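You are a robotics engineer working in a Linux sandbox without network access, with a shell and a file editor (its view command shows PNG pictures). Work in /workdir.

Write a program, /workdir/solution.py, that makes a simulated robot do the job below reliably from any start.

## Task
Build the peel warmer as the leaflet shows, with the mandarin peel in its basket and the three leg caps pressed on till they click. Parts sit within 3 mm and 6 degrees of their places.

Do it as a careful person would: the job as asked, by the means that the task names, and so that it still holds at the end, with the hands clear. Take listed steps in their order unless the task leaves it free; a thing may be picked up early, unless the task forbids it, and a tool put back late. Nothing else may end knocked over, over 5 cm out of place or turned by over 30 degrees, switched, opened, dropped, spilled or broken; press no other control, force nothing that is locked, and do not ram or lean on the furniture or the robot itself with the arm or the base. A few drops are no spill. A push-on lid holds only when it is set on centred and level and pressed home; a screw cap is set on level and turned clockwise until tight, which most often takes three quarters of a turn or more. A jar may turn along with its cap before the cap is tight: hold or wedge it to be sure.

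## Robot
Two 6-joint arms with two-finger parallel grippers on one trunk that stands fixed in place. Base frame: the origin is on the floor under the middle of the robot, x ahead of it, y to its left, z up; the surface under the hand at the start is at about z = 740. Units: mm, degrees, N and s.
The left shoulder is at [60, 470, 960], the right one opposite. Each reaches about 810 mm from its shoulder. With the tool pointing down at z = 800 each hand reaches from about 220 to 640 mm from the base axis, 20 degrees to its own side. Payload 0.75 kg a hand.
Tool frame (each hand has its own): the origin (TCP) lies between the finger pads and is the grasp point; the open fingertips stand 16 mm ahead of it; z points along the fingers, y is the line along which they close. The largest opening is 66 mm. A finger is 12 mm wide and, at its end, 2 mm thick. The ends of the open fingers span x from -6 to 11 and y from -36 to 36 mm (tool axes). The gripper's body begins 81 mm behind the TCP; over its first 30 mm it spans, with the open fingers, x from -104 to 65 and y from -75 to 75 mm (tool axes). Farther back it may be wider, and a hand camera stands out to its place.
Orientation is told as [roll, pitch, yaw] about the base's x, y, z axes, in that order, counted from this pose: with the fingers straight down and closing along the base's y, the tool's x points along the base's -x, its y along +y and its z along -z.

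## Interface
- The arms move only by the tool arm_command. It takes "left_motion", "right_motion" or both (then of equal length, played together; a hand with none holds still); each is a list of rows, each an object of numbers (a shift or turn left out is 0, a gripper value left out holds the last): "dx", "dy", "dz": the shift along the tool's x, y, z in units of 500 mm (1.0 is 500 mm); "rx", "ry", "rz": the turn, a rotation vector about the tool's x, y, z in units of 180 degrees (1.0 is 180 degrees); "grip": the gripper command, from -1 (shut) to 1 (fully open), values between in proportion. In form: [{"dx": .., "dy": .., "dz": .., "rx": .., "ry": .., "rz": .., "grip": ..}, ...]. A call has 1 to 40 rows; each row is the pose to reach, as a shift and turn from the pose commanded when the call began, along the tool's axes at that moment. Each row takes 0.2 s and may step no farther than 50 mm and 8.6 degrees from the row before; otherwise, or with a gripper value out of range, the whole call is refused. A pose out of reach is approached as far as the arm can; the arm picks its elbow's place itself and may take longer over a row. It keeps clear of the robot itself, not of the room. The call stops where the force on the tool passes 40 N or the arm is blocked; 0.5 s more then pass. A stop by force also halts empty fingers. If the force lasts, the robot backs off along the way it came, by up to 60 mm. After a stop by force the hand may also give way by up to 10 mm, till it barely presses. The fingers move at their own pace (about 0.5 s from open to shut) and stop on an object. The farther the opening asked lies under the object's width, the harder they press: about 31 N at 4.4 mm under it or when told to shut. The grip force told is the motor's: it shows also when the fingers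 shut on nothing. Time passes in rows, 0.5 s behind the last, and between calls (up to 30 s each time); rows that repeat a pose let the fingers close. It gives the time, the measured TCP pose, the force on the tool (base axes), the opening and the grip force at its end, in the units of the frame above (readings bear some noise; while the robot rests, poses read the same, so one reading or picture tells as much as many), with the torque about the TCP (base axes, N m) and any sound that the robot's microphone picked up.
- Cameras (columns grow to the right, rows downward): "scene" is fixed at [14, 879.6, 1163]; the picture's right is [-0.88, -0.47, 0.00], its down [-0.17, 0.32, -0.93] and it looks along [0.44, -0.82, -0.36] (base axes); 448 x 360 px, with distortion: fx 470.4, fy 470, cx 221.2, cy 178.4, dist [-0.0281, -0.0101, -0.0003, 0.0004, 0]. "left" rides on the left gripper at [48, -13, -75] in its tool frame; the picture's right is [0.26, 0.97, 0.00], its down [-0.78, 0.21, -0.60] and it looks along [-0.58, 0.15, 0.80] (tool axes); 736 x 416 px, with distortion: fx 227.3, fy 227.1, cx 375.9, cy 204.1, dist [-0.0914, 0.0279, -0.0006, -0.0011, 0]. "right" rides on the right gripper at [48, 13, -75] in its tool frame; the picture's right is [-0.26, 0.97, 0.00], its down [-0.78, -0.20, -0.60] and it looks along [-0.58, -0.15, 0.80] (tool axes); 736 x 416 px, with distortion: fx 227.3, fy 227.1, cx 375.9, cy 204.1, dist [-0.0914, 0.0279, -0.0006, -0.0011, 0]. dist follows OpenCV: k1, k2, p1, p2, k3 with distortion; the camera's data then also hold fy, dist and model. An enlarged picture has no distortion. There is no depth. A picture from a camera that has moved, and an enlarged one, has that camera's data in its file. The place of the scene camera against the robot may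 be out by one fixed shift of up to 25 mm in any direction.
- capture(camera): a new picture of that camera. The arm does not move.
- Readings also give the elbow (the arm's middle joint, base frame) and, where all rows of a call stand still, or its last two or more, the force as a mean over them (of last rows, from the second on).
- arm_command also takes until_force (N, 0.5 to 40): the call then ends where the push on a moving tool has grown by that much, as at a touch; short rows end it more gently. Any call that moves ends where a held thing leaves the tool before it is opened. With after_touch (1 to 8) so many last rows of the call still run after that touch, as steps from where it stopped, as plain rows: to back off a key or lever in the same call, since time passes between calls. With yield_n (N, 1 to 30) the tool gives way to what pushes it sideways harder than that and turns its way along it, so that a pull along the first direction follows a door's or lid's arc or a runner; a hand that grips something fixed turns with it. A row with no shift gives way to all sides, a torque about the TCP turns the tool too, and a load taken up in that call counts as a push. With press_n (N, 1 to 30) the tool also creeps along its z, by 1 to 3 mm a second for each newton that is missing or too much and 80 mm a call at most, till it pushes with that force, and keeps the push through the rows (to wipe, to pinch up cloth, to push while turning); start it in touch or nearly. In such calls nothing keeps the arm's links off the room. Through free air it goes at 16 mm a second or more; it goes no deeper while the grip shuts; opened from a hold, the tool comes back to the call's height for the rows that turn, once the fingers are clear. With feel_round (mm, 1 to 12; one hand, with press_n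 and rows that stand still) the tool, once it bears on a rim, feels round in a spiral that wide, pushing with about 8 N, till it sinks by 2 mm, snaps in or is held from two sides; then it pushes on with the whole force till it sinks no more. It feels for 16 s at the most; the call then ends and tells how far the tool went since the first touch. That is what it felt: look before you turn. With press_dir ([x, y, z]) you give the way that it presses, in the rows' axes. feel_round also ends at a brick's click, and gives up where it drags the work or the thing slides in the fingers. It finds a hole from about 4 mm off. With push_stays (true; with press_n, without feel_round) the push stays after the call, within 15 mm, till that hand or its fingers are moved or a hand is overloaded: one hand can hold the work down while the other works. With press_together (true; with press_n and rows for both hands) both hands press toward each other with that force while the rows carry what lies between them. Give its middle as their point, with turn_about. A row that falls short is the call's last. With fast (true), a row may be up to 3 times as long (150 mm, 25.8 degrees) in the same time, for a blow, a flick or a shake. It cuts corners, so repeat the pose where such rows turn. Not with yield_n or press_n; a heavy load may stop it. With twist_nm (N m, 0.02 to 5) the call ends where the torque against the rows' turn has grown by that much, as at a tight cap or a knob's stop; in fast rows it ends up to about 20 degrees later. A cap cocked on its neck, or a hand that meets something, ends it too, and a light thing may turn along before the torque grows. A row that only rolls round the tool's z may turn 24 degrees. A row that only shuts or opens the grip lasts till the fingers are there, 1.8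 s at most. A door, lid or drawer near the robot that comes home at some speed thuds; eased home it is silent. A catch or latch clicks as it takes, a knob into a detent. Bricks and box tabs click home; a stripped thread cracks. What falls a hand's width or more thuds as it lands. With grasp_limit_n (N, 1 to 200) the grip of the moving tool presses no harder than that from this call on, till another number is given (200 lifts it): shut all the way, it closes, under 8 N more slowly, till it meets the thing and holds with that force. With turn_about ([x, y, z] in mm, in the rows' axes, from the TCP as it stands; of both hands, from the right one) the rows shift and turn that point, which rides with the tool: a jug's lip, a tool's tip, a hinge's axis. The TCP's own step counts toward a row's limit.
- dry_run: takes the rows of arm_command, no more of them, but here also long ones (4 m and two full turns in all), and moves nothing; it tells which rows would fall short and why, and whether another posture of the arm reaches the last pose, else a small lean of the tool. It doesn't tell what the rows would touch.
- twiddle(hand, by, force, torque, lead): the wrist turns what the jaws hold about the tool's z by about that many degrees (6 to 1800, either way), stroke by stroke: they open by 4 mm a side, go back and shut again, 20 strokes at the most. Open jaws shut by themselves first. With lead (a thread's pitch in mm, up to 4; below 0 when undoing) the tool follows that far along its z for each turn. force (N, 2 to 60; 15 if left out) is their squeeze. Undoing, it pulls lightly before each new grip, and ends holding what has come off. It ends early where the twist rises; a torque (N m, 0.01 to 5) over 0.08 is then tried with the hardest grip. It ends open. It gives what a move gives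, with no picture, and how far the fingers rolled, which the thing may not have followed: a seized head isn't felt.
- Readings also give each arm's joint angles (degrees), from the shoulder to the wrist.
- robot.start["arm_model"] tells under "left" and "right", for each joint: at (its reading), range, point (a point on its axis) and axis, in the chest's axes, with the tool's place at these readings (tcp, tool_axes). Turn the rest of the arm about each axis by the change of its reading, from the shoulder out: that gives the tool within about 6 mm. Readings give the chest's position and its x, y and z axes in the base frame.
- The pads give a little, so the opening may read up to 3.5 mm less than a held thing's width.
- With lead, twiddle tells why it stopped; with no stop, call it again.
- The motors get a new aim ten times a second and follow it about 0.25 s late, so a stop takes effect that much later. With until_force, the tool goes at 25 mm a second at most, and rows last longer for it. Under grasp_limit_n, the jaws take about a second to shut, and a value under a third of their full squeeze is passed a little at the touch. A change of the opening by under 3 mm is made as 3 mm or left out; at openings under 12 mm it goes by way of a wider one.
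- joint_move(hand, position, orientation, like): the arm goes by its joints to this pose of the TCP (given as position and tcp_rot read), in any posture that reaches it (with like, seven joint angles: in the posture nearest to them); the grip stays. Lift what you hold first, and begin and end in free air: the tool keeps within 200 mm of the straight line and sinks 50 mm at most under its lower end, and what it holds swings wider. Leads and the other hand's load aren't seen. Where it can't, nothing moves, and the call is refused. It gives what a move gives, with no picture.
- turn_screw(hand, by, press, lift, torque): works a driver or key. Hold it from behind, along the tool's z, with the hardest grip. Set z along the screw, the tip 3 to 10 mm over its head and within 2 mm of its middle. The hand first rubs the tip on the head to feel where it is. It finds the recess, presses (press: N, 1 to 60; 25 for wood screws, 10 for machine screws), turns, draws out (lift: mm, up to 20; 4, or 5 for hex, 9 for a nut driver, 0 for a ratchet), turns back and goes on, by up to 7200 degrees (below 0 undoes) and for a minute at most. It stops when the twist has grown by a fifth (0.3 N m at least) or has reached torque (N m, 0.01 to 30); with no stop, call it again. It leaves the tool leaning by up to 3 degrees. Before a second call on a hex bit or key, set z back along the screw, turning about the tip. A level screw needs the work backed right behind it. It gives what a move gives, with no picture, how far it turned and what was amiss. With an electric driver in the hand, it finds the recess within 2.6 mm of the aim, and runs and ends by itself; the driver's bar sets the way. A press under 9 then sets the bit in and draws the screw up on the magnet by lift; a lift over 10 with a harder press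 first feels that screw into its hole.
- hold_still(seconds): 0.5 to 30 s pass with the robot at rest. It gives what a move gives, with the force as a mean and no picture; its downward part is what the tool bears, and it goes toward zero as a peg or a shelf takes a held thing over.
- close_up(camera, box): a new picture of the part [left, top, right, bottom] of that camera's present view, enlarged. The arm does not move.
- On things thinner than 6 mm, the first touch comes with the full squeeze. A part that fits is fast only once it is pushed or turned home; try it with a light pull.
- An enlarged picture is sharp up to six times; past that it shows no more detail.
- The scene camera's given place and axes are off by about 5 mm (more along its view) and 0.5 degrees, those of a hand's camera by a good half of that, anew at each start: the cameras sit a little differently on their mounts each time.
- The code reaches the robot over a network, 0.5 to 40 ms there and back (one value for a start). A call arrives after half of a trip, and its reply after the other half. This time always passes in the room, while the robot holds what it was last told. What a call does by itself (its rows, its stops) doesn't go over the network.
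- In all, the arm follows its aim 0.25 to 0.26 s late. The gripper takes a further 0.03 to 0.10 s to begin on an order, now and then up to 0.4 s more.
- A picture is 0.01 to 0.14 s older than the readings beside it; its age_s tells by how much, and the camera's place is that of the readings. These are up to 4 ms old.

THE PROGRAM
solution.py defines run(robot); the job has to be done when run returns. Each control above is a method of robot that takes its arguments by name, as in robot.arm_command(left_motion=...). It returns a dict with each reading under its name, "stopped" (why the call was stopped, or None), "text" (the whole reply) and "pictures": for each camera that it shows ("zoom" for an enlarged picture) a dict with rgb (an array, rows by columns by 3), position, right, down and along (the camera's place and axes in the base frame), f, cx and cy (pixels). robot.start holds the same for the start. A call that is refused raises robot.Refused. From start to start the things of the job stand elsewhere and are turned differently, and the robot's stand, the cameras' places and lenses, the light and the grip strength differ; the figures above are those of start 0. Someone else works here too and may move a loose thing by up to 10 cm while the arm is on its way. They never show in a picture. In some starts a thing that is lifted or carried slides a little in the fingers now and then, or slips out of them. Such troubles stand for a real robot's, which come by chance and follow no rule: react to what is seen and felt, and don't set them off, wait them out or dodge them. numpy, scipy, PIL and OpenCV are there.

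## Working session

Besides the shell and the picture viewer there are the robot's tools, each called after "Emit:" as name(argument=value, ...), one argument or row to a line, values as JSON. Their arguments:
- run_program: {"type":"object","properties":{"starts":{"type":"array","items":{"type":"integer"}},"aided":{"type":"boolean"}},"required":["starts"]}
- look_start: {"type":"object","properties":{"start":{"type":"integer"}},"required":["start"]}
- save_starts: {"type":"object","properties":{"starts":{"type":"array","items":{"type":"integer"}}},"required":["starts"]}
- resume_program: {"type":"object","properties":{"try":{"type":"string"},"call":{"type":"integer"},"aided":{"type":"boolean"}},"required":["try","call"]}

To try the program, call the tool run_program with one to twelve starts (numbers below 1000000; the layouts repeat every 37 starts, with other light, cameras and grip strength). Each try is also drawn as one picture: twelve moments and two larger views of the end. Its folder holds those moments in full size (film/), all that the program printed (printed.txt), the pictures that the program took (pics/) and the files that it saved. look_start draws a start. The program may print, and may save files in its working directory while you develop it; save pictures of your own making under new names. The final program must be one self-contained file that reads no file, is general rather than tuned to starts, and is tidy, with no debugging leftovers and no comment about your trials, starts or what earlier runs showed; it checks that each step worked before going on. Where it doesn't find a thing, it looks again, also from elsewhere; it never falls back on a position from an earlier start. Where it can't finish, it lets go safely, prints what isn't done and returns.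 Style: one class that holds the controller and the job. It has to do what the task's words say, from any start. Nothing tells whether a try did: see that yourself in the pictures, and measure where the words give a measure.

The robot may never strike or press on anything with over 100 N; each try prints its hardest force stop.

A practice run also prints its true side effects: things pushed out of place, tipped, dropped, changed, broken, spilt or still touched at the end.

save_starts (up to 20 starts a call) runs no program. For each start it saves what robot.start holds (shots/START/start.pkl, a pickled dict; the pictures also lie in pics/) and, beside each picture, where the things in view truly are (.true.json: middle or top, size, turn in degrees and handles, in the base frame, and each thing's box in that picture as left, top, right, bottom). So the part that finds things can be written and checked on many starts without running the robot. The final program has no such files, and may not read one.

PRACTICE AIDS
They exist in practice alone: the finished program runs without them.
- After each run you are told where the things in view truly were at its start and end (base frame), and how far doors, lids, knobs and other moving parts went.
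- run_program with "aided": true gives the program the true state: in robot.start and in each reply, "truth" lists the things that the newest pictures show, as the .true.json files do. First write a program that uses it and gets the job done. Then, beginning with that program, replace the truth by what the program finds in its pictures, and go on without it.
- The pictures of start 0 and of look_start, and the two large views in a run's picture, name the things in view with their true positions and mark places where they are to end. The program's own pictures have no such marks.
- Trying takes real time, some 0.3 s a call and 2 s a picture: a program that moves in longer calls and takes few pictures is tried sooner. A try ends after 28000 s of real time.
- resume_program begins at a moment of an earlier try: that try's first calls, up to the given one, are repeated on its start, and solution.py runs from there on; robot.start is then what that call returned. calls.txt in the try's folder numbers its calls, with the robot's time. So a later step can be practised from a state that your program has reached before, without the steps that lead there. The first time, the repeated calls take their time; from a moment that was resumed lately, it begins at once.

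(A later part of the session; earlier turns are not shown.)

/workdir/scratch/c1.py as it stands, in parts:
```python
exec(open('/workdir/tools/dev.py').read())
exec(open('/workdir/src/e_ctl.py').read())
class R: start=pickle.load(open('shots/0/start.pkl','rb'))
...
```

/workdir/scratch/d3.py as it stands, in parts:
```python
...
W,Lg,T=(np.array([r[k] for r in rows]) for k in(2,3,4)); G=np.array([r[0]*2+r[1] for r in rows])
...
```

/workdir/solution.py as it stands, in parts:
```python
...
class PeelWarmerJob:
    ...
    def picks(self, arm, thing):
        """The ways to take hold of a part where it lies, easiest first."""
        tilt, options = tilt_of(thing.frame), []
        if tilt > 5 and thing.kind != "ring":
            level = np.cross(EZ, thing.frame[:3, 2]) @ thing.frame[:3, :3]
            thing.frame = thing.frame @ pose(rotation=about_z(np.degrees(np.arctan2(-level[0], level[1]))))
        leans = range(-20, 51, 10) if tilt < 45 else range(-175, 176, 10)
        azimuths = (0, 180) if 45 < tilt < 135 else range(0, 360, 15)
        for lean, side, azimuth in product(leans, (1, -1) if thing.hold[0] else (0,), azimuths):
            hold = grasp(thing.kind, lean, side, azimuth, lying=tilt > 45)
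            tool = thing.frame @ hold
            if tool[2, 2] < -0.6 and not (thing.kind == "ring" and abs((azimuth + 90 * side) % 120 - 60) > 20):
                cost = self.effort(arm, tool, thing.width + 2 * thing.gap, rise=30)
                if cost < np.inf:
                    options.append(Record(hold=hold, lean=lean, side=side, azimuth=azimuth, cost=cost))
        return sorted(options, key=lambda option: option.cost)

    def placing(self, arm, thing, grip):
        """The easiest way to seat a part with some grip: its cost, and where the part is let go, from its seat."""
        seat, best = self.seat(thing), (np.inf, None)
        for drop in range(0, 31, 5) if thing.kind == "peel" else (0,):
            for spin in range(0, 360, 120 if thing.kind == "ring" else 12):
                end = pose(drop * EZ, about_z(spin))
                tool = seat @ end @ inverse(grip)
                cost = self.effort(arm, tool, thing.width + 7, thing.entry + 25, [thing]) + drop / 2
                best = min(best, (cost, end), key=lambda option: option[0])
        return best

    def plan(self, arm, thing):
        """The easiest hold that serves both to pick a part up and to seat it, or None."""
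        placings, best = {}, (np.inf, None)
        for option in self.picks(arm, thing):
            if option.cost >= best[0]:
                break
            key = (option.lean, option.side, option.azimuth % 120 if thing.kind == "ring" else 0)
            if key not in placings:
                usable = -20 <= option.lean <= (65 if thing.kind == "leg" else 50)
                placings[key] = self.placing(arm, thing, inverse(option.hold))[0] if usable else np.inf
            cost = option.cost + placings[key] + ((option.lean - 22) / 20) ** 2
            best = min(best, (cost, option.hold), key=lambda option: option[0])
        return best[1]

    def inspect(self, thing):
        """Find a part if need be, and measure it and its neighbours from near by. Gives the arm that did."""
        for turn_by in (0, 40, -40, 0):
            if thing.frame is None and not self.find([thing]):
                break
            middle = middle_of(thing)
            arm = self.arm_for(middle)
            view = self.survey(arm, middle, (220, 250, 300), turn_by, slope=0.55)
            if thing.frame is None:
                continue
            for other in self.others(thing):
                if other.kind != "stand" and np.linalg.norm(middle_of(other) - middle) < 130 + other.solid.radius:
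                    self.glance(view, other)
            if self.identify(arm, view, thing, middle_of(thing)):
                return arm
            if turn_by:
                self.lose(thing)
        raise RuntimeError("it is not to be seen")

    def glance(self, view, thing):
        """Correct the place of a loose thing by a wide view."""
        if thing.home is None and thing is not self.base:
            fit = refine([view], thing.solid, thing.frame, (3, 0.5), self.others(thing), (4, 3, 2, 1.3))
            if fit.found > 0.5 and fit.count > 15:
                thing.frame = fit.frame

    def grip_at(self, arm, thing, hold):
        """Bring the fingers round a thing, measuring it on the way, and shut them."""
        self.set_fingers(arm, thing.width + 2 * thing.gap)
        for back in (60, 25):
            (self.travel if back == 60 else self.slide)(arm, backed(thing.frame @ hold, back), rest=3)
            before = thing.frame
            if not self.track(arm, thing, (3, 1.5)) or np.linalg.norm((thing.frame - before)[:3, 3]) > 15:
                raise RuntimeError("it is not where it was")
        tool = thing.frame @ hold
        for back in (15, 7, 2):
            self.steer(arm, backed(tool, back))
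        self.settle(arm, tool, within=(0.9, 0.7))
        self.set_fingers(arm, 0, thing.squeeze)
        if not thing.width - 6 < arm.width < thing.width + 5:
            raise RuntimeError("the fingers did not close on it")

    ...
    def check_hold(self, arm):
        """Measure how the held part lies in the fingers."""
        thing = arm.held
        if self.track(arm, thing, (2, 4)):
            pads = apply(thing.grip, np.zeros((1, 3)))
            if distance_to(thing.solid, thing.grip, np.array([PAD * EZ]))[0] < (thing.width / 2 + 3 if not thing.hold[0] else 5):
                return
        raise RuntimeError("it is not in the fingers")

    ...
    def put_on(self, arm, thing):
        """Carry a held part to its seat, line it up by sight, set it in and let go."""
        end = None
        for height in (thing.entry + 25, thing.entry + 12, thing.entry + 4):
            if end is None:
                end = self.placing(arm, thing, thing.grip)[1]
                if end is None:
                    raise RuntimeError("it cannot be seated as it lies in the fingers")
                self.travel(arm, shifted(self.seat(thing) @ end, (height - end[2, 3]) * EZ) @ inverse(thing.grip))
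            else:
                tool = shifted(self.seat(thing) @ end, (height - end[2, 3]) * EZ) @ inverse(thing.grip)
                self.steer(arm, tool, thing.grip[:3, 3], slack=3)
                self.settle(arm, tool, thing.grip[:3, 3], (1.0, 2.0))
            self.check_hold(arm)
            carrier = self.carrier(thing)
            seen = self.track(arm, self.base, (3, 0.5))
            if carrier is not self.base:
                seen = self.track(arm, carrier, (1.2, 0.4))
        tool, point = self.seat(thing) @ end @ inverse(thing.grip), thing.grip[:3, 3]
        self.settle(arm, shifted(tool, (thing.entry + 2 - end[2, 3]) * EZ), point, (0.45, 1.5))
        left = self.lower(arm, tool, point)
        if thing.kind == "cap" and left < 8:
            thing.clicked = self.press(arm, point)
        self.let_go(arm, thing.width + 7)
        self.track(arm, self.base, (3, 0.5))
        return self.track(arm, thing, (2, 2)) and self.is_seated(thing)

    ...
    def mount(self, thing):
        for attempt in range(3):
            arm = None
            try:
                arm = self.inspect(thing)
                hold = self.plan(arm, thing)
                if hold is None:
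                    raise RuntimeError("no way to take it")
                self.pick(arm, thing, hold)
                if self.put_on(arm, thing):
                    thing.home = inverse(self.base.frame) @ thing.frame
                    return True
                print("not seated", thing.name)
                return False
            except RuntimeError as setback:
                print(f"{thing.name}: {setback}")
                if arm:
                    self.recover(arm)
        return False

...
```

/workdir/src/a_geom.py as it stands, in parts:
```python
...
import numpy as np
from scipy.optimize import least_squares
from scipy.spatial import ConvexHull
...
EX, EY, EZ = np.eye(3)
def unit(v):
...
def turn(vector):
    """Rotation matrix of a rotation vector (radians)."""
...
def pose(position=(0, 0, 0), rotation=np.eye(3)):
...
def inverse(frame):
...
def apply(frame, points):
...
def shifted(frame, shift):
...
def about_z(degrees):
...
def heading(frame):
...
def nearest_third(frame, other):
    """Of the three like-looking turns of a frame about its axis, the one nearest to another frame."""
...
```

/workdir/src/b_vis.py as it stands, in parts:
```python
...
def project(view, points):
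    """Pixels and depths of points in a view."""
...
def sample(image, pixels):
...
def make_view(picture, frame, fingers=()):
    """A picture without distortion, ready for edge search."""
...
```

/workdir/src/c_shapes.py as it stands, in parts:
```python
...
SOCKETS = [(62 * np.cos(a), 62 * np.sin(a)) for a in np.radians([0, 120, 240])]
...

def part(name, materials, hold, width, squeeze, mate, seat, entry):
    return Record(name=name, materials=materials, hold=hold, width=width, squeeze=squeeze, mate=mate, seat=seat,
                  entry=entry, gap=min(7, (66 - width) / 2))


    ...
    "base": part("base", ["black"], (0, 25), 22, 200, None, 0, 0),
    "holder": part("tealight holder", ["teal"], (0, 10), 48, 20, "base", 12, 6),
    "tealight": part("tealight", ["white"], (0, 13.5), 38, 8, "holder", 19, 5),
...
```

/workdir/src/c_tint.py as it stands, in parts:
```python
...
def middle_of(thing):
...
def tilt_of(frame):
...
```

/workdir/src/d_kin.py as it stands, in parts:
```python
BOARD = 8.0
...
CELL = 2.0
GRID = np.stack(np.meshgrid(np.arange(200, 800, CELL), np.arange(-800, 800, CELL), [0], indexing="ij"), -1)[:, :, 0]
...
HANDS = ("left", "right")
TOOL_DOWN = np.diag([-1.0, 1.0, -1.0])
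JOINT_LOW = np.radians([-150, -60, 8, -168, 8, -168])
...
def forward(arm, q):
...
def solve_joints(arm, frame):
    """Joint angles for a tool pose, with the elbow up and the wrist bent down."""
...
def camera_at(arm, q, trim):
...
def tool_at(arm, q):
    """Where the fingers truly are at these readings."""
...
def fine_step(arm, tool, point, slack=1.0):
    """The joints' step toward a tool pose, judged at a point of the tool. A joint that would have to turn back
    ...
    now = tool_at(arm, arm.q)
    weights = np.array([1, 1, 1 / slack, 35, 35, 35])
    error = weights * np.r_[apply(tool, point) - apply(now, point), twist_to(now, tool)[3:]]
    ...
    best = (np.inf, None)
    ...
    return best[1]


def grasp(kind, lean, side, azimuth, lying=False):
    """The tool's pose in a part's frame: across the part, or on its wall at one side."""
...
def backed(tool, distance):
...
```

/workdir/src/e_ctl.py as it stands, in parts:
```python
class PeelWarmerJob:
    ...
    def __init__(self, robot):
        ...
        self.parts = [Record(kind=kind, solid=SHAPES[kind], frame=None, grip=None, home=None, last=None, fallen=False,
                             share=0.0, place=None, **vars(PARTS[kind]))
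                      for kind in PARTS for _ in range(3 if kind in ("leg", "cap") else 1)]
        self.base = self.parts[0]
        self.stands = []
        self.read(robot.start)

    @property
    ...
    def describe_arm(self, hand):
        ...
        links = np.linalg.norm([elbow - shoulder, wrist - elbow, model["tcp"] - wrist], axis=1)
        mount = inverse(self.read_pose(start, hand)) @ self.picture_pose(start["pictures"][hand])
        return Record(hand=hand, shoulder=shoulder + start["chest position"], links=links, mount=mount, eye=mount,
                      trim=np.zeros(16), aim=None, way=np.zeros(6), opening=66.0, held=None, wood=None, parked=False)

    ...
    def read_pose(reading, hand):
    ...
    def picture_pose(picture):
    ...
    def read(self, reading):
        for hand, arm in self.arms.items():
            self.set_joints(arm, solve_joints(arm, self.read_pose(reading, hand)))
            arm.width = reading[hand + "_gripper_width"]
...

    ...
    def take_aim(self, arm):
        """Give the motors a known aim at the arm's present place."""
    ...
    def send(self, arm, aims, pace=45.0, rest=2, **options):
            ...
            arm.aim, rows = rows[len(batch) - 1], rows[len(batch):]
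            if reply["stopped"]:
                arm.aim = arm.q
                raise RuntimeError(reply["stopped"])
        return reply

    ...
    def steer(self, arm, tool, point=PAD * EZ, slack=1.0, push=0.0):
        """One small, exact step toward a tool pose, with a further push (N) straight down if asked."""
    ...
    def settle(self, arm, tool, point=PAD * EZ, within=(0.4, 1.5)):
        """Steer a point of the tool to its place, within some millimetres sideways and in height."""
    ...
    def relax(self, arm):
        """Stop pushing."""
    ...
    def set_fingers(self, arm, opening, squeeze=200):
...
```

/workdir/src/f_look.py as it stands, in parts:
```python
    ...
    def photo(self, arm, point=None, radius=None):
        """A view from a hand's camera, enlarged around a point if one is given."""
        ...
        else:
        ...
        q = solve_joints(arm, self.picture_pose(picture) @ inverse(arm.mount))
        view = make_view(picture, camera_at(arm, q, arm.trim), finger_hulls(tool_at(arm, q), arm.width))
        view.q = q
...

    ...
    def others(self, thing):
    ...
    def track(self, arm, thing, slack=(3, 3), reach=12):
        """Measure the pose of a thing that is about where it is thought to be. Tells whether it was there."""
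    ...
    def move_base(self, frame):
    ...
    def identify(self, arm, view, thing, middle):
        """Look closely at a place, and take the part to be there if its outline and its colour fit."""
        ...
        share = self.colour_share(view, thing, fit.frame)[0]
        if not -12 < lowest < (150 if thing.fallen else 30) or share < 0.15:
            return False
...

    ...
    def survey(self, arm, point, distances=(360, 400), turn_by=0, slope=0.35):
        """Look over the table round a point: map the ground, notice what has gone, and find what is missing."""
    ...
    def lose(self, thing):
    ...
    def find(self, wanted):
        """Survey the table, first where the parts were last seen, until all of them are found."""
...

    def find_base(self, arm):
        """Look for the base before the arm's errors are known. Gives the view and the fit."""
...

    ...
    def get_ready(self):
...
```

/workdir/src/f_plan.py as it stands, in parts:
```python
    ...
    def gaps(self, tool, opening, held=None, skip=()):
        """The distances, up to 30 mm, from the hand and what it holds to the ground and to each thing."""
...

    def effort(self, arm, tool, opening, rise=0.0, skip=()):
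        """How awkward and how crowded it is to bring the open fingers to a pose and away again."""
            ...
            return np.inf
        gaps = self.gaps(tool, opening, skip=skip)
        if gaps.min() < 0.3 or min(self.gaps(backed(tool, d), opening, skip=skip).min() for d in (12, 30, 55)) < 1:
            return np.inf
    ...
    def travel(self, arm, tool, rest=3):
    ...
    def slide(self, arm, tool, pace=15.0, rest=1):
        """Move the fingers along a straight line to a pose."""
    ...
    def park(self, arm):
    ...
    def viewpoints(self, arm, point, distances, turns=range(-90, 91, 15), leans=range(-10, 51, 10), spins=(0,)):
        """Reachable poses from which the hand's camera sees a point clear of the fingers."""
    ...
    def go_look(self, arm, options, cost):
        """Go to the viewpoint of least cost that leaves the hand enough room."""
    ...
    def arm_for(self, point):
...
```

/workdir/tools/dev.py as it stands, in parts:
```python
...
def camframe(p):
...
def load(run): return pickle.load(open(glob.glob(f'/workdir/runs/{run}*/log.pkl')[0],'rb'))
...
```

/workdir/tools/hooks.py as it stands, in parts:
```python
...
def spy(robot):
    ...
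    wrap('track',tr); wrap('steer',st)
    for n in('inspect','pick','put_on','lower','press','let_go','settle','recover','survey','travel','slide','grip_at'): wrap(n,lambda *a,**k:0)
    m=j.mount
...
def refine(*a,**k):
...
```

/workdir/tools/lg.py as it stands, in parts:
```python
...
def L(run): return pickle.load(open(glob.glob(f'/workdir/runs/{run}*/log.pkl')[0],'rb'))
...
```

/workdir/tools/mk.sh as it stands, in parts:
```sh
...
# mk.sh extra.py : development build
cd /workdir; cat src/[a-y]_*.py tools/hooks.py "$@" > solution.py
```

```bash
cd /workdir && python3 -c "
exec(open('tools/lg.py').read())
np.set_printoptions(precision=2)
log=L('018_start9')
arm=Record(shoulder=np.array([60,470,960.]),links=np.array([308,302,200.]))
n=0
for i,(a,b) in enumerate(zip(log,log[1:])):
    if 'aims' in a and 'cam' in b and a['h']==b['h']=='left':
        R=Rotation.from_euler('xyz',a['left_tcp_rot'],degrees=True).as_matrix(); T=pose(a['left_position'],R@TOOL_DOWN)
        C=camframe(list(b['pictures'].values())[0]); M=inverse(T)@C; n+=1
        if n%2: print(i,b['call'],M[:3,3],np.degrees(b['q']-a['q']),np.degrees(a['q']).round(0))
d=pickle.load(open('shots/9/start.pkl','rb'))
for h in ('left','right'):
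    R=Rotation.from_euler('xyz',d[h+'_tcp_rot'],degrees=True).as_matrix(); T=pose(d[h+'_position'],R@TOOL_DOWN); print((inverse(T)@camframe(d['pictures'][h]))[:3,3], d['arm_model'][h]['tcp'], d[h+'_position'])
"

```

```text
5 close_up [ 47.08 -11.79 -74.51] [-0.03 -0.01 -0.09  0.07  0.11  0.01] [-1. 21. 71. -0. 98. -1.]
17 close_up [ 47.29 -11.85 -73.93] [-0.04  0.04 -0.03 -0.01  0.01  0.04] [ -66.   18.  101.   43.   35. -117.]
21 close_up [ 49.68 -13.2  -74.51] [ 0.32 -0.09  0.35 -0.13 -0.19  0.5 ] [-36.  46.  66. -28.  53. 119.]
26 close_up [ 49.58 -11.92 -74.28] [ 0.36 -0.19  0.45 -0.73 -0.34  1.04] [-47.  12. 109.  -1.  20.  55.]
47 capture [ 48.53 -11.39 -74.08] [ 0.04 -0.31  0.58  0.   -0.23  0.09] [-45.  36.  57.   0.  68.   3.]
76 capture [ 47.86 -11.5  -74.23] [ 0.02 -0.21  0.26  0.06 -0.11  0.06] [-22.  22.  75.   0.  74.   4.]
103 close_up [ 47.64 -11.86 -73.64] [-0.05 -0.06  0.22  0.02 -0.2  -0.01] [-37.  46.  62.  14.  57. -41.]
119 close_up [ 47.59 -11.9  -73.69] [-0.05 -0.03  0.15  0.04 -0.07 -0.09] [-36.  51.  57.  13.  58. -39.]
125 close_up [ 49.39 -11.81 -74.87] [ 0.15 -0.32  0.69 -0.34 -0.21  0.59] [-46.  29.  77. -33.  39.  52.]
148 capture [ 47.88 -11.62 -73.98] [ 0.03 -0.15  0.22  0.   -0.1   0.05] [-18.   5. 107.  -0.  49.   4.]
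154 close_up [ 48.49 -11.22 -73.89] [ 0.17 -0.02  0.19 -0.09 -0.1   0.35] [ -8.  39.  95. -22.  32.  58.]
163 close_up [ 48.82 -11.71 -74.35] [ 0.07 -0.61  1.08  0.08 -0.48  0.14] [-51.  51.  31.  -4.  90.  26.]
171 close_up [ 49.04 -11.59 -75.02] [ 0.16  0.07  0.34 -0.2   0.35  0.44] [ -42.   30.   98. -123.   41.  142.]
222 close_up [ 48.76 -11.55 -75.16] [ 0.23  0.09  0.24 -0.07  0.29  0.38] [ -29.   24.  102. -102.   56.  129.]
266 close_up [ 49.06 -11.98 -75.33] [ 0.22  0.05  0.37 -0.14  0.27  0.49] [ -30.   26.  102. -102.   57.  131.]
274 close_up [ 48.82 -11.81 -75.22] [ 0.2   0.04  0.3  -0.05  0.18  0.38] [ -28.   23.  104. -101.   57.  129.]
318 close_up [ 49.04 -11.48 -75.33] [ 0.24  0.1   0.25 -0.03  0.27  0.4 ] [ -27.   30.   98. -104.   56.  131.]
366 close_up [ 48.68 -11.57 -75.36] [ 0.22  0.05  0.26 -0.03  0.25  0.35] [ -29.   30.   96. -103.   55.  130.]
374 close_up [ 48.94 -11.75 -75.25] [ 0.2   0.05  0.32 -0.12  0.21  0.46] [ -26.   27.   99. -101.   56.  129.]
401 close_up [ 48.62 -11.43 -73.82] [ 0.07 -0.22  0.44  0.07 -0.26  0.07] [-59.  34.  95.  11.  46.   0.]
413 close_up [ 48.78 -11.73 -73.82] [ 0.02 -0.23  0.48  0.14 -0.25 -0.07] [-58.  39.  93.  10.  45.   2.]
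420 close_up [ 49.3  -11.47 -74.86] [ 0.19 -0.29  0.64 -0.38 -0.22  0.62] [-46.  29.  77. -33.  39.  52.]
462 close_up [ 48.94 -11.84 -75.19] [ 0.2   0.05  0.3  -0.04  0.19  0.4 ] [ -29.   25.  102. -102.   56.  130.]
470 close_up [ 49.01 -11.71 -75.3 ] [ 0.25  0.09  0.3  -0.06  0.34  0.45] [ -28.   22.  103. -101.   57.  128.]
[ 46.93 -11.76 -73.96] [324.0, 140.2, 48.4] [323.9, 140.2, 1008.4]
[ 48.63  12.76 -74.56] [316.5, -156.1, 76.5] [316.3, -156.2, 1036.6]
```

```bash
cd /workdir && python3 -c "
exec(open('tools/lg.py').read())
np.set_printoptions(precision=2)
for run in ('016_start22','016_start9','018_start9','015_start5','015_start29'):
  log=L(run)
  for h in ('left','right'):
    A=[];B=[];I=[]
    for i,(a,b) in enumerate(zip(log,log[1:])):
      if a['call']=='arm_command' and b['pictures'] and h in(b['args'].get('camera'),) :
        R=Rotation.from_euler('xyz',a[h+'_tcp_rot'],degrees=True).as_matrix(); T=pose(a[h+'_position'],R@TOOL_DOWN)
        C=camframe(list(b['pictures'].values())[0]); A.append(np.c_[T[:3,:3],np.eye(3)]); B.append(C[:3,3]-T[:3,3]); I.append(i)
    A=np.concatenate(A);B=np.concatenate(B); x=np.linalg.lstsq(A,B,rcond=None)[0]; r=(B-A@x).reshape(-1,3)
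    print(run,h,len(I),x,'res sd',r.std(0),'max',np.abs(r).max(), I[np.abs(r).max(1).argmax()])
print([ (d['call'],list(d.keys())) for d in log if d['call']=='capture'][:1])
"

```

```text
016_start22 left 72 [ 48.22 -12.77 -74.63   0.53   0.74  -0.43] res sd [0.17 0.15 0.17] max 0.5112346468916797 275
016_start22 right 13 [ 48.37  12.82 -74.55  -0.31   0.01   0.05] res sd [0.12 0.08 0.13] max 0.28462650975487236 95
016_start9 left 51 [ 48.26 -12.76 -74.56   1.04   0.87  -0.48] res sd [0.14 0.18 0.17] max 0.4158750036548966 242
016_start9 right 10 [ 48.21  12.8  -74.69  -0.45  -0.04  -0.04] res sd [0.09 0.09 0.16] max 0.334140461033158 31
018_start9 left 47 [ 48.28 -12.78 -74.59   1.     0.91  -0.48] res sd [0.14 0.12 0.15] max 0.4298190261965402 67
018_start9 right 54 [ 48.25  12.82 -74.62  -0.43  -0.02  -0.03] res sd [0.16 0.15 0.16] max 0.3987594019374683 173
015_start5 left 12 [ 48.12 -12.82 -74.55  -1.23   0.01  -0.43] res sd [0.17 0.12 0.13] max 0.3628211590220971 105
015_start5 right 12 [ 48.27  12.63 -74.69   0.26  -0.14  -0.18] res sd [0.16 0.14 0.17] max 0.30416141660812457 34
015_start29 left 10 [ 48.19 -12.75 -74.66   0.63   0.91  -0.53] res sd [0.1  0.14 0.16] max 0.28983379639456075 17
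015_start29 right 10 [ 48.34  12.82 -74.37  -0.4   -0.05   0.35] res sd [0.12 0.15 0.18] max 0.3356165789954204 31
[('capture', ['stopped', 'taken', 'pictures', 'call', 'args', 'tag', 'h', 'cam', 'tool', 'q', 'op', 'table', 'things', 'held'])]
```

```bash
cd /workdir && python3 - <<'E'
import re
def sub(f,a,b):
    s=open(f).read(); assert s.count(a)==1,(f,a,s.count(a)); open(f,'w').write(s.replace(a,b))
sub('src/d_kin.py','TOOL_DOWN = ','CAMERA_PLACES = {"left": (48.25, -12.8, -74.6), "right": (48.25, 12.8, -74.6)}\nTOOL_DOWN = ')
sub('src/d_kin.py','[1, 1, 1 / slack, 35, 35, 35]','[1, 1, 1 / slack, 55, 55, 55]')
sub('src/e_ctl.py','''        mount = inverse(self.read_pose(start, hand)) @ self.picture_pose(start["pictures"][hand])
        return Record(hand=hand, shoulder=shoulder + start["chest position"], links=links, mount=mount, eye=mount,
                      trim''','''        tool, camera = self.read_pose(start, hand), self.picture_pose(start["pictures"][hand])
        mount = pose(CAMERA_PLACES[hand], tool[:3, :3].T @ camera[:3, :3])
        return Record(hand=hand, shoulder=shoulder + start["chest position"], links=links, mount=mount, eye=mount,
                      bias=(camera - tool @ mount)[:3, 3], trim''')
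sub('src/e_ctl.py','solve_joints(arm, self.read_pose(reading, hand)))','solve_joints(arm, shifted(self.read_pose(reading, hand), arm.bias)))')
sub('src/f_look.py','''        view = make_view(picture, camera_at(arm, q''','''        arm.bias += 0.15 * np.clip((forward(arm, q) - forward(arm, arm.q))[:3, 3], -1, 1)
        view = make_view(picture, camera_at(arm, q''')
sub('src/f_look.py','(150 if thing.fallen else 30)','(175 if thing.fallen else 30)')
sub('src/c_shapes.py','(0, 10), 48, 20','(0, 11), 48, 20')
E
cat > src/g_act.py <<'E'

    # ---- Plans

    def carrier(self, thing):
        """The part that a part goes onto."""
        return next(other for other in self.parts if other.kind == thing.mate
                    and (other is self.base or other.home is not None and (thing.kind != "cap" or other.place == thing.place)))

    def seat(self, thing):
        """Where a part is to end, on its carrier as that was last seen."""
        carrier = self.carrier(thing)
        place = SOCKETS[thing.place] if thing.kind == "leg" else (0, 0)
        return pose(apply(carrier.frame, [*place, thing.seat - carrier.seat]), about_z(heading(self.base.frame)))

    def is_seated(self, thing):
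        miss = middle_of(thing) - apply(self.seat(thing), EZ * thing.solid.height / 2)
        return np.hypot(*miss[:2]) < 2.8 and abs(miss[2]) < 2.5 and tilt_of(thing.frame) < 4

    def picks(self, arm, thing):
        """The ways to take hold of a part where it lies, easiest first."""
        tilt, options = tilt_of(thing.frame), []
        if tilt > 5 and thing.kind != "ring":
            level = np.cross(EZ, thing.frame[:3, 2]) @ thing.frame[:3, :3]
            thing.frame = thing.frame @ pose(rotation=about_z(np.degrees(np.arctan2(-level[0], level[1]))))
        leans = range(-20, 51, 10) if tilt < 45 else range(-175, 176, 10)
        azimuths = (0, 180) if 45 < tilt < 135 else range(0, 360, 15)
        for lean, side, azimuth in product(leans, (1, -1) if thing.hold[0] else (0,), azimuths):
            hold = grasp(thing.kind, lean, side, azimuth, lying=tilt > 45)
            tool = thing.frame @ hold
            if tool[2, 2] < -0.55 and not (thing.kind == "ring" and abs((azimuth + 90 * side) % 120 - 60) > 20):
                cost = self.effort(arm, tool, thing.width + 2 * thing.gap, rise=30)
                if cost < np.inf:
                    options.append(Record(hold=hold, lean=lean, side=side, azimuth=azimuth, cost=cost))
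        return sorted(options, key=lambda option: option.cost)

    def placing(self, arm, thing, grip, leeway=0.0):
        """The easiest way to seat a part with some grip: its cost, and where the part is let go, from its seat."""
        seat, best = self.seat(thing), (np.inf, None)
        for drop in range(0, 31, 5) if thing.kind == "peel" else (0,):
            for spin in range(0, 360, 120 if thing.kind == "ring" else 12):
                end = pose(drop * EZ, about_z(spin))
                tool = seat @ end @ inverse(grip)
                cost = self.effort(arm, tool, thing.width + 7, thing.entry + 30, [thing], leeway) + drop / 2
                best = min(best, (cost, end), key=lambda option: option[0])
        return best

    def plan(self, arm, thing):
        """The easiest hold that serves both to pick a part up and to seat it, or None."""
        placings, best = {}, (np.inf, None)
        for option in self.picks(arm, thing):
            if option.cost >= best[0]:
                break
            key = (option.lean, option.side, option.azimuth % 120 if thing.kind == "ring" else 0)
            if key not in placings:
                usable = -20 <= option.lean <= (65 if thing.kind == "leg" else 50)
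                placings[key] = self.placing(arm, thing, inverse(option.hold))[0] if usable else np.inf
            cost = option.cost + placings[key] + ((option.lean - 22) / 20) ** 2
            best = min(best, (cost, option.hold), key=lambda option: option[0])
        return best[1]

    def free_spots(self, arm, thing):
        """A few places on flat, free ground that suit an arm, near a part."""
        room = np.max([distance_transform_edt(self.ground == level) for level in (0, BOARD)], axis=0) * CELL
        for other in self.others(thing):
            room = np.minimum(room, np.linalg.norm((GRID - middle_of(other))[..., :2], axis=2) - other.solid.radius - 12)
        size = max(thing.solid.radius, thing.solid.height / 2)
        cost = np.abs(np.linalg.norm((GRID - arm.shoulder)[..., :2], axis=2) - 410) \
            + 0.3 * np.linalg.norm((GRID - middle_of(thing))[..., :2], axis=2) + 3 * np.maximum(size + 40 - room, 0)
        cost[room < size + 6] = np.inf
        spots = []
        while len(spots) < 4 and cost.min() < np.inf:
            cell = np.unravel_index(cost.argmin(), cost.shape)
            spots.append(GRID[cell] + (self.table + self.ground[cell]) * EZ)
            cost[np.linalg.norm(GRID - GRID[cell], axis=2) < 60] = np.inf
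        return spots

    def resting(self, arm, thing, grip, spots, leeway=0.0):
        """The easiest way to put a part down with some grip, upright if that can be: its cost and the part's pose."""
        across, best = unit(grip[1, :3] * [1, 1, 0]), (np.inf, None)
        tips = (90, -90) if thing.kind == "leg" else (0, 90, -90) if thing.kind in ROLLERS else (0,)
        for tip, spin in product(tips, range(0, 360, 20)):
            rotation = about_z(spin) @ turn(across * np.radians(tip))
            body = (thing.solid.hull - EZ * thing.solid.height / 2) @ rotation.T
            for rank, spot in enumerate(spots):
                frame = pose(spot - EZ * body[:, 2].min() - rotation[:, 2] * thing.solid.height / 2, rotation)
                tool = frame @ inverse(grip)
                if tool[2, 2] < -0.55:
                    cost = self.effort(arm, tool, thing.width + 7, 30, [thing], leeway) + 0.3 * rank + 30 * (tip != 0)
                    best = min(best, (cost, frame), key=lambda option: option[0])
        return best

    def plan_righting(self, arm, thing):
        """The easiest hold by which a part can be put down in a better way than it lies, or None."""
        spots, restings, best = self.free_spots(arm, thing), {}, (np.inf, None)
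        for option in self.picks(arm, thing):
            key = (option.lean, option.side)
            if key not in restings:
                restings[key] = self.resting(arm, thing, inverse(option.hold), spots)[0]
            best = min(best, (option.cost + restings[key], option.hold), key=lambda option: option[0])
        return best[1]

    # ---- Handling

    def grip_at(self, arm, thing, hold):
        """Bring the fingers round a thing, measuring it on the way, and shut them."""
        self.set_fingers(arm, thing.width + 2 * thing.gap)
        for back in (60, 25):
            (self.travel if back == 60 else self.slide)(arm, backed(thing.frame @ hold, back), rest=3)
            before = thing.frame
            if not self.track(arm, thing, (3, 1.5)) or np.linalg.norm((thing.frame - before)[:3, 3]) > 15:
                raise RuntimeError("it is not where it was")
        tool = thing.frame @ hold
        for back in (15, 7, 2):
            self.steer(arm, backed(tool, back))
        self.settle(arm, tool, within=(0.9, 0.7))
        self.set_fingers(arm, 0, thing.squeeze)
        if not thing.width - 8 < arm.width < thing.width + 5:
            raise RuntimeError("the fingers did not close on it")

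    def pick(self, arm, thing, hold):
        self.grip_at(arm, thing, hold)
        tool = tool_at(arm, arm.q)
        thing.grip, thing.home, thing.origin, arm.held = inverse(tool) @ thing.frame, None, thing.frame, thing
        if thing.kind == "leg":
            for height in (3, 7, 12, 17):
                self.steer(arm, shifted(tool, height * EZ), thing.grip[:3, 3])
        self.slide(arm, shifted(tool, 35 * EZ), rest=3)
        self.check_hold(arm)

    def check_hold(self, arm):
        """Measure how the held part lies in the fingers."""
        thing = arm.held
        if arm.width < thing.width - 8 or not self.track(arm, thing, (2, 4)) and thing.kind != "peel":
            raise RuntimeError("it is not seen in the fingers")

    def lower(self, arm, tool, point, force=9.0):
        """Let a held part down to a pose, giving way sideways and pushing lightly where it sticks.
        Tells how far above that pose it has come to rest."""
        miss, push, free = apply(tool_at(arm, arm.q), point) - apply(tool, point), 0.0, True
        while miss[2] > (0.6 if free else 1.2) and push < force:
            step = min(3.0, miss[2]) * free
            wanted = np.r_[0.5 * miss[:2], miss[2] - step]
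            after = wanted + self.steer(arm, shifted(tool, wanted), point, push=2.0 * (not free))[0]
            sunk, miss = miss[2] - after[2], after
            push = max(0.0, push + (step if free else 2.0) - sunk)
            free = sunk > 0.4 * step if free else sunk > 0.8
        return miss[2]

    def press(self, arm, point):
        """Push straight down, harder and harder. Tells whether it clicked."""
        start = tool_at(arm, arm.q)
        for _ in range(10):
            sunk = (apply(tool_at(arm, arm.q), point) - apply(start, point))[2]
            self.steer(arm, shifted(start, sunk * EZ), point, push=4.0)
            if self.clicked or np.linalg.norm(arm.force) > 33 or sunk < -9:
                break
        return self.clicked

    def let_go(self, arm):
        thing = arm.held
        self.relax(arm)
        arm.held = None
        self.set_fingers(arm, thing.width + 7)
        tool = tool_at(arm, arm.q)
        self.steer(arm, backed(tool, 5))
        self.slide(arm, backed(tool, 60), rest=3)

    def sight(self, arm, thing):
        """Measure the base, and the part that another goes onto. Tells whether either was seen."""
        seen, carrier = self.track(arm, self.base, (3, 0.5)), self.carrier(thing)
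        return carrier is not self.base and self.track(arm, carrier, (1.2 if seen else 3, 0.4)) or seen

    def put_on(self, arm, thing):
        """Carry a held part to its seat, line it up by sight and set it in. Where it sticks, lift it and aim anew."""
        end = self.placing(arm, thing, thing.grip, leeway=1.2)[1]
        if end is None:
            raise RuntimeError("it cannot be seated as it lies in the fingers")

        def above(height, aside=(0, 0)):
            return shifted(self.seat(thing) @ end, [*aside, max(height - end[2, 3], 0)]) @ inverse(thing.grip)

        self.travel(arm, above(thing.entry + 35))
        self.check_hold(arm)
        if not self.sight(arm, thing):
            self.base.last = middle_of(self.base)
            raise RuntimeError("the base is not where it was")
        self.slide(arm, above(thing.entry + 16), rest=3)
        for aside in SEARCH_PATTERN:
            for height in (thing.entry + 9, thing.entry + 4):
                self.check_hold(arm)
                self.sight(arm, thing)
                self.settle(arm, above(height, aside), thing.grip[:3, 3], (0.8, 2.0))
            self.settle(arm, above(thing.entry + 1.5, aside), thing.grip[:3, 3], (0.45, 1.5))
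            self.clicked = False
            left = self.lower(arm, above(0, aside), thing.grip[:3, 3], 3 if thing.kind == "peel" else 9)
            if left < thing.entered:
                if thing.kind == "cap":
                    thing.clicked = self.clicked or self.press(arm, thing.grip[:3, 3])
                return self.let_go(arm)
            self.relax(arm)
            self.slide(arm, shifted(tool_at(arm, arm.q), (thing.entry + 22 - left) * EZ))
            self.slide(arm, above(thing.entry + 14), rest=3)
        raise RuntimeError("it does not go in")

    def put_down(self, arm, thing):
        """Put a held part on free ground, or else back where it was."""
        frame = self.resting(arm, thing, thing.grip, self.free_spots(arm, thing), leeway=1.0)[1]
        if frame is None or thing.kind == "leg" and not thing.fallen:
            frame = thing.origin
        tool, point = frame @ inverse(thing.grip), thing.grip[:3, 3]
        self.travel(arm, shifted(tool, 45 * EZ))
        self.slide(arm, shifted(tool, 22 * EZ))
        self.settle(arm, shifted(tool, 19 * EZ), point)
        self.lower(arm, shifted(tool, -1.5 * EZ), point, force=3)
        self.let_go(arm)
        thing.fallen = thing.fallen or tilt_of(frame) > 45

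    def recover(self, arm):
        """Get a hand clear after a setback, putting down what it still holds."""
        thing = arm.held
        if thing and (arm.width < thing.width - 8 or arm.slipped or thing.hold[0] and not self.track(arm, thing, (2, 4))):
            self.lose(thing)
            thing.fallen, arm.held = True, None
        if arm.held:
            self.slide(arm, shifted(tool_at(arm, arm.q), 30 * EZ))
            self.take_aim(arm)
            self.track(arm, thing, (2, 4))
            self.put_down(arm, thing)
        elif not arm.parked:
            self.set_fingers(arm, max(arm.opening, arm.width + 10))
            self.slide(arm, backed(tool_at(arm, arm.q), 40))
            self.take_aim(arm)

    # ---- The job

    def peel_is_in(self, arm):
        """Whether the peel's colour is seen on the floor of the basket."""
        peel = next(thing for thing in self.parts if thing.kind == "peel")
        floor = self.seat(peel)[:3, 3] + 10 * EZ
        self.set_fingers(arm, 0)
        self.go_look(arm, self.viewpoints(arm, floor, (200, 240, 280)), lambda o: o.strain + 30 * o.sight[2])
        view = self.photo(arm, floor, 45)
        places = floor + [(x, y, 0) for x, y in product(range(-24, 25, 3), repeat=2) if np.hypot(x, y) < 25]
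        red, _, blue = sample(view.smooth, project(view, places)[0][None])[0].T
        return np.mean(red > 2.2 * blue + 10) > 0.08

    def mount(self, thing):
        """One attempt at a part: seat it, or put it down so that it can be seated. Tells whether it sits."""
        if self.base.last is not None:
            self.find_base_again()
        self.inspect(thing)
        arms = sorted(self.arms.values(), key=lambda arm: np.linalg.norm(arm.shoulder - middle_of(thing)))
        if self.is_seated(thing) and thing.kind != "cap":
            return True
        for plan, arm in product((self.plan, self.plan_righting), arms):
            hold = plan(arm, thing)
            if hold is not None:
                break
        else:
            raise RuntimeError("there is no way to take it")
        self.pick(arm, thing, hold)
        if plan == self.plan_righting:
            self.put_down(arm, thing)
            return False
        self.put_on(arm, thing)
        thing.fallen = True
        if thing.kind == "peel":
            return self.peel_is_in(arm)
        self.sight(arm, thing)
        return self.track(arm, thing, (2, 2)) and self.is_seated(thing) and (thing.kind != "cap" or thing.clicked)

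    def next_part(self, kind):
        """A loose part of some kind. Legs and caps go first to the socket that is farthest from their arm."""
        loose = [thing for thing in self.parts if thing.kind == kind and thing.home is None]
        thing = min(loose, key=lambda t: np.inf if t.frame is None else t.frame[0, 3])
        if kind in ("leg", "cap"):
            shoulder = self.arms["left" if kind == "leg" else "right"].shoulder
            taken = [other.place for other in self.parts if other.kind == kind and other.home is not None]
            thing.place = max(set(range(3)) - set(taken),
                              key=lambda k: np.linalg.norm(apply(self.base.frame, [*SOCKETS[k], 0]) - shoulder))
        return thing

    def fit_part(self, thing):
        for _ in range(7):
            try:
                if self.mount(thing):
                    thing.home = inverse(self.base.frame) @ thing.frame
                    return
                print(f"{thing.name}: not seated yet")
            except RuntimeError as setback:
                print(f"{thing.name}: {setback}")
                for arm in self.arms.values():
                    self.recover(arm)
        raise RuntimeError(f"the {thing.name} could not be fitted")

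    def build(self):
        self.get_ready()
        point = self.base.frame[:3, 3] + 50 * EX
        self.survey(self.arm_for(point), point)
        self.find(self.parts)
        for kind in [thing.kind for thing in self.parts[1:]]:
            self.fit_part(self.next_part(kind))
        for arm in self.arms.values():
            self.park(arm)
E
python3 - <<'E'
def sub(f,a,b):
    s=open(f).read(); assert s.count(a)==1,(f,a,s.count(a)); open(f,'w').write(s.replace(a,b))
import os; os.chdir('/workdir')
sub('src/a_geom.py','from scipy.optimize','from scipy.ndimage import distance_transform_edt\nfrom scipy.optimize')
sub('src/d_kin.py','HANDS = ','SEARCH_PATTERN = ((0, 0), (0, 0), (1.2, 0.7), (-1.2, 0.7), (0, -1.4))\nROLLERS = ("holder", "tealight", "cap")\nHANDS = ')
s=open('src/c_shapes.py').read()
s=s[:s.index('def part(')]+'''def part(name, materials, hold, width, squeeze, mate, seat, entry, entered):
    return Record(name=name, materials=materials, hold=hold, width=width, squeeze=squeeze, mate=mate, seat=seat,
                  entry=entry, entered=entered, gap=min(7, (66 - width) / 2))


# In the leaflet's order. Where the fingers hold a part (radius, height), its width there and the squeeze it bears;
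# the part that it goes onto and the height of its seat; how far above the seat it first meets anything, and how far
# above the seat it is surely on its way in.
PARTS = {
    "base": part("base", ["black"], (0, 25), 22, 200, None, 0, 0, 0),
    "holder": part("tealight holder", ["teal"], (0, 11), 48, 20, "base", 12, 6, 2.5),
    "tealight": part("tealight", ["white"], (0, 13.5), 38, 8, "holder", 19, 5, 2.5),
    "chimney": part("glass chimney", ["grey", "white"], (0, 42), 58, 15, "base", 12, 24, 2.2),
    "leg": part("leg", ["brass"], (0, 82), 15, 200, "base", 12, 18, 9),
    "ring": part("pot ring", ["black"], (48.5, 7.5), 11.3, 200, "base", 112, 19, 8),
    "cap": part("leg cap", ["red"], (0, 8.5), 18, 200, "leg", 120, 11, 7),
    "pot": part("copper pot", ["copper"], (40.5, 49), 2.8, 200, "ring", 81.8, 38, 10),
    "basket": part("steeping basket", ["grey", "white"], (41.6, 47), 2.7, 200, "pot", 101.6, 36, 3),
    "peel": part("mandarin peel", ["orange", "copper"], (0, 13), 34, 4, "basket", 103.6, 47, 20),
    "lid": part("copper lid", ["copper"], (0, 27), 20, 200, "basket", 140.4, 9, 4),
}
'''
open('src/c_shapes.py','w').write(s)
sub('src/e_ctl.py','share=0.0, place=None,','share=0.0, place=None, origin=None, clicked=False,')
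sub('src/e_ctl.py','        self.stands = []\n','        self.stands = []\n        self.clicked = False\n')
sub('src/e_ctl.py','wood=None, parked=False)','wood=None, parked=False,\n                      slipped=False)')
sub('src/e_ctl.py','''            if reply["stopped"]:
                arm.aim = arm.q
''','''            self.clicked |= "click" in reply["text"]
            arm.slipped = "left the tool" in (reply["stopped"] or "")
            if reply["stopped"]:
                arm.aim = arm.q
''')
sub('src/f_plan.py','def effort(self, arm, tool, opening, rise=0.0, skip=()):','def effort(self, arm, tool, opening, rise=0.0, skip=(), leeway=0.0):')
sub('src/f_plan.py','''        gaps = self.gaps(tool, opening, skip=skip)
        if gaps.min() < 0.3 or min(self.gaps(backed(tool, d), opening, skip=skip).min() for d in (12, 30, 55)) < 1:''','''        gaps = self.gaps(tool, opening, skip=skip) + leeway
        if gaps.min() < 0.3 or any(self.gaps(backed(tool, d), opening, skip=skip).min() + leeway < 1 for d in (12, 30, 55)):''')
s=open('src/f_look.py').read()
s=s.replace('''    def find_base(self, arm):''','''    def inspect(self, thing):
        """Find a part if need be, and measure it and its neighbours from near by."""
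        for turn_by in (0, 40, -40, 0):
            if thing.frame is None and not self.find([thing]):
                break
            middle = middle_of(thing)
            arm = self.arm_for(middle)
            view = self.survey(arm, middle, (220, 250, 300), turn_by, slope=0.55)
            if thing.frame is None:
                continue
            for other in self.others(thing):
                if other.kind != "stand" and np.linalg.norm(middle_of(other) - middle) < 130 + other.solid.radius:
                    self.glance(view, other)
            if self.identify(arm, view, thing, middle_of(thing)):
                return
            if turn_by:
                self.lose(thing)
        thing.fallen = True
        raise RuntimeError("it is not to be seen")

    def glance(self, view, thing):
        """Correct the place of a loose thing by a wide view."""
        if thing.home is None and thing is not self.base:
            fit = refine([view], thing.solid, thing.frame, (3, 0.5), self.others(thing), (4, 3, 2, 1.3))
            if fit.found > 0.5 and fit.count > 15:
                thing.frame = fit.frame

    def find_base_again(self):
        before = self.base.frame
        try:
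            self.move_base(nearest_third(self.find_base(self.arm_for(self.base.last))[1].frame, before))
            self.base.last = None
        except RuntimeError:
            self.base.frame = before
            raise

    def find_base(self, arm):''')
open('src/f_look.py','w').write(s)
sub('tools/hooks.py',"'slide','grip_at')","'slide','grip_at','put_down')")
E
tools/mk.sh scratch/x7.py; python3 -c "import solution"
```

```text
(no output)
```

Emit:
run_program(
  starts=[9,22],
)

```text
start 9: the program crashed; ended at 659 s after 621 calls; force stops 0; side effects: none; picture: runs/019_start9/film.png
truly, at the start (base frame, mm): peel warmer base middle [476.0, 11.0, 755.0], turned -83.0 degrees; tealight holder middle [309.0, 120.0, 753.0], turned 37.0 degrees; tealight middle [293.0, 241.0, 756.0], turned 93.0 degrees; glass chimney middle [303.0, 359.0, 774.0], turned -30.0 degrees; brass leg middle [415.0, 165.0, 807.0], turned -90.0 degrees; brass leg middle [480.0, 165.0, 807.0], turned -90.0 degrees; brass leg middle [545.0, 165.0, 807.0], turned -90.0 degrees; pot ring middle [489.0, 325.0, 759.0], turned -90.0 degrees; copper pot middle [510.0, -158.0, 776.0], turned -90.0 degrees; steeping basket middle [570.0, -323.0, 772.0], turned 13.0 degrees; mandarin peel middle [282.0, -190.0, 755.0], turned 44.0 degrees; copper lid middle [373.0, -164.0, 764.0], turned 98.0 degrees; leg cap middle [361.0, -371.0, 757.0], turned 171.0 degrees; leg cap middle [492.0, -344.0, 757.0], turned -22.0 degrees; leg cap middle [455.0, -284.0, 757.0], turned 15.0 degrees; peel warmer parts board middle [435.0, 280.0, 753.0], turned -90.0 degrees
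truly, at the end (base frame, mm): peel warmer base middle [476.0, 11.0, 755.0], turned -83.0 degrees; tealight holder middle [476.0, 11.0, 758.0], turned 53.0 degrees; tealight middle [477.0, 12.0, 767.0], turned -8.0 degrees; glass chimney middle [475.0, 12.0, 778.0], turned -143.0 degrees; brass leg middle [537.0, 19.0, 812.0], turned 170.0 degrees; brass leg middle [452.0, -46.0, 812.0], turned -84.0 degrees; brass leg middle [438.0, 61.0, 811.0], turned -106.0 degrees; pot ring middle [473.0, 3.0, 856.0], turned 157.0 degrees; copper pot middle [510.0, -158.0, 776.0], turned -90.0 degrees; steeping basket middle [570.0, -323.0, 772.0], turned 13.0 degrees; mandarin peel middle [282.0, -190.0, 755.0], turned 44.0 degrees; copper lid middle [373.0, -164.0, 764.0], turned 98.0 degrees; leg cap middle [297.0, -46.0, 749.0], turned -131.0 degrees; leg cap middle [492.0, -344.0, 757.0], turned -22.0 degrees; leg cap middle [455.0, -284.0, 757.0], turned 15.0 degrees; peel warmer leaflet middle [698.0, -10.0, 873.0], turned -89.0 degrees
leg cap: the base is not where it was
leg cap: the base is not to be seen
leg cap: the base is not to be seen
leg cap: the base is not to be seen
leg cap: the base is not to be seen
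leg cap: the base is not to be seen
leg cap: the base is not to be seen
cpu 79.158060779
Traceback (most recent call last):
  File "solution.py", line 1647, in run
    try: j.build()
         ~~~~~~~^^
  File "solution.py", line 1592, in build
    self.fit_part(self.next_part(kind))
    ~~~~~~~~~~~~~^^^^^^^^^^^^^^^^^^^^^^
  File "solution.py", line 1584, in fit_part
    raise RuntimeError(f"the {thing.name} could not be fitted")
RuntimeError: the leg cap could not be fitted

start 22: the program crashed; ended at 712 s after 668 calls; force stops 0; side effects: none; picture: runs/019_start22/film.png
truly, at the start (base frame, mm): peel warmer base middle [476.0, 3.0, 755.0], turned -90.0 degrees; tealight holder middle [327.0, 430.0, 754.0], turned -78.0 degrees; tealight middle [294.0, 180.0, 755.0], turned -55.0 degrees; glass chimney middle [343.0, 336.0, 774.0], turned -90.0 degrees; brass leg middle [423.0, 166.0, 807.0], turned -90.0 degrees; brass leg middle [488.0, 166.0, 807.0], turned -90.0 degrees; brass leg middle [553.0, 166.0, 807.0], turned -90.0 degrees; pot ring middle [498.0, 326.0, 759.0], turned -90.0 degrees; copper pot middle [510.0, -158.0, 776.0], turned -90.0 degrees; steeping basket middle [616.0, -326.0, 764.0], turned -37.0 degrees; mandarin peel middle [359.0, -402.0, 758.0], turned 21.0 degrees; copper lid middle [407.0, -230.0, 764.0], turned -90.0 degrees; leg cap middle [436.0, -357.0, 757.0], turned 83.0 degrees; leg cap middle [354.0, -99.0, 757.0], turned 41.0 degrees; leg cap middle [291.0, -250.0, 757.0], turned -123.0 degrees; peel warmer parts board middle [443.0, 281.0, 753.0], turned -90.0 degrees
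truly, at the end (base frame, mm): peel warmer base middle [476.0, 3.0, 755.0], turned -90.0 degrees; tealight holder middle [476.0, 3.0, 758.0], turned -29.0 degrees; tealight middle [475.0, 3.0, 767.0], turned 70.0 degrees; glass chimney middle [476.0, 3.0, 778.0], turned 163.0 degrees; brass leg middle [538.0, 3.0, 812.0], turned 163.0 degrees; brass leg middle [445.0, -51.0, 811.0], turned 163.0 degrees; brass leg middle [445.0, 56.0, 812.0], turned -102.0 degrees; pot ring middle [471.0, -5.0, 856.0], turned 150.0 degrees; copper pot middle [510.0, -158.0, 776.0], turned -90.0 degrees; steeping basket middle [616.0, -326.0, 764.0], turned -37.0 degrees; mandarin peel middle [359.0, -402.0, 758.0], turned 21.0 degrees; copper lid middle [407.0, -230.0, 764.0], turned -90.0 degrees; leg cap middle [436.0, -357.0, 757.0], turned 83.0 degrees; leg cap middle [354.0, -99.0, 757.0], turned 41.0 degrees; leg cap middle [335.0, -167.0, 757.0], turned -123.0 degrees; peel warmer leaflet middle [700.0, 15.0, 873.0], turned -90.0 degrees
leg cap: the base is not where it was
leg cap: the base is not to be seen
leg cap: the base is not to be seen
leg cap: the base is not to be seen
leg cap: the base is not to be seen
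leg cap: the base is not to be seen
leg cap: the base is not to be seen
cpu 91.632600517
Traceback (most recent call last):
  File "solution.py", line 1647, in run
    try: j.build()
         ~~~~~~~^^
  File "solution.py", line 1592, in build
    self.fit_part(self.next_part(kind))
    ~~~~~~~~~~~~~^^^^^^^^^^^^^^^^^^^^^^
  File "solution.py", line 1584, in fit_part
    raise RuntimeError(f"the {thing.name} could not be fitted")
RuntimeError: the leg cap could not be fitted
```

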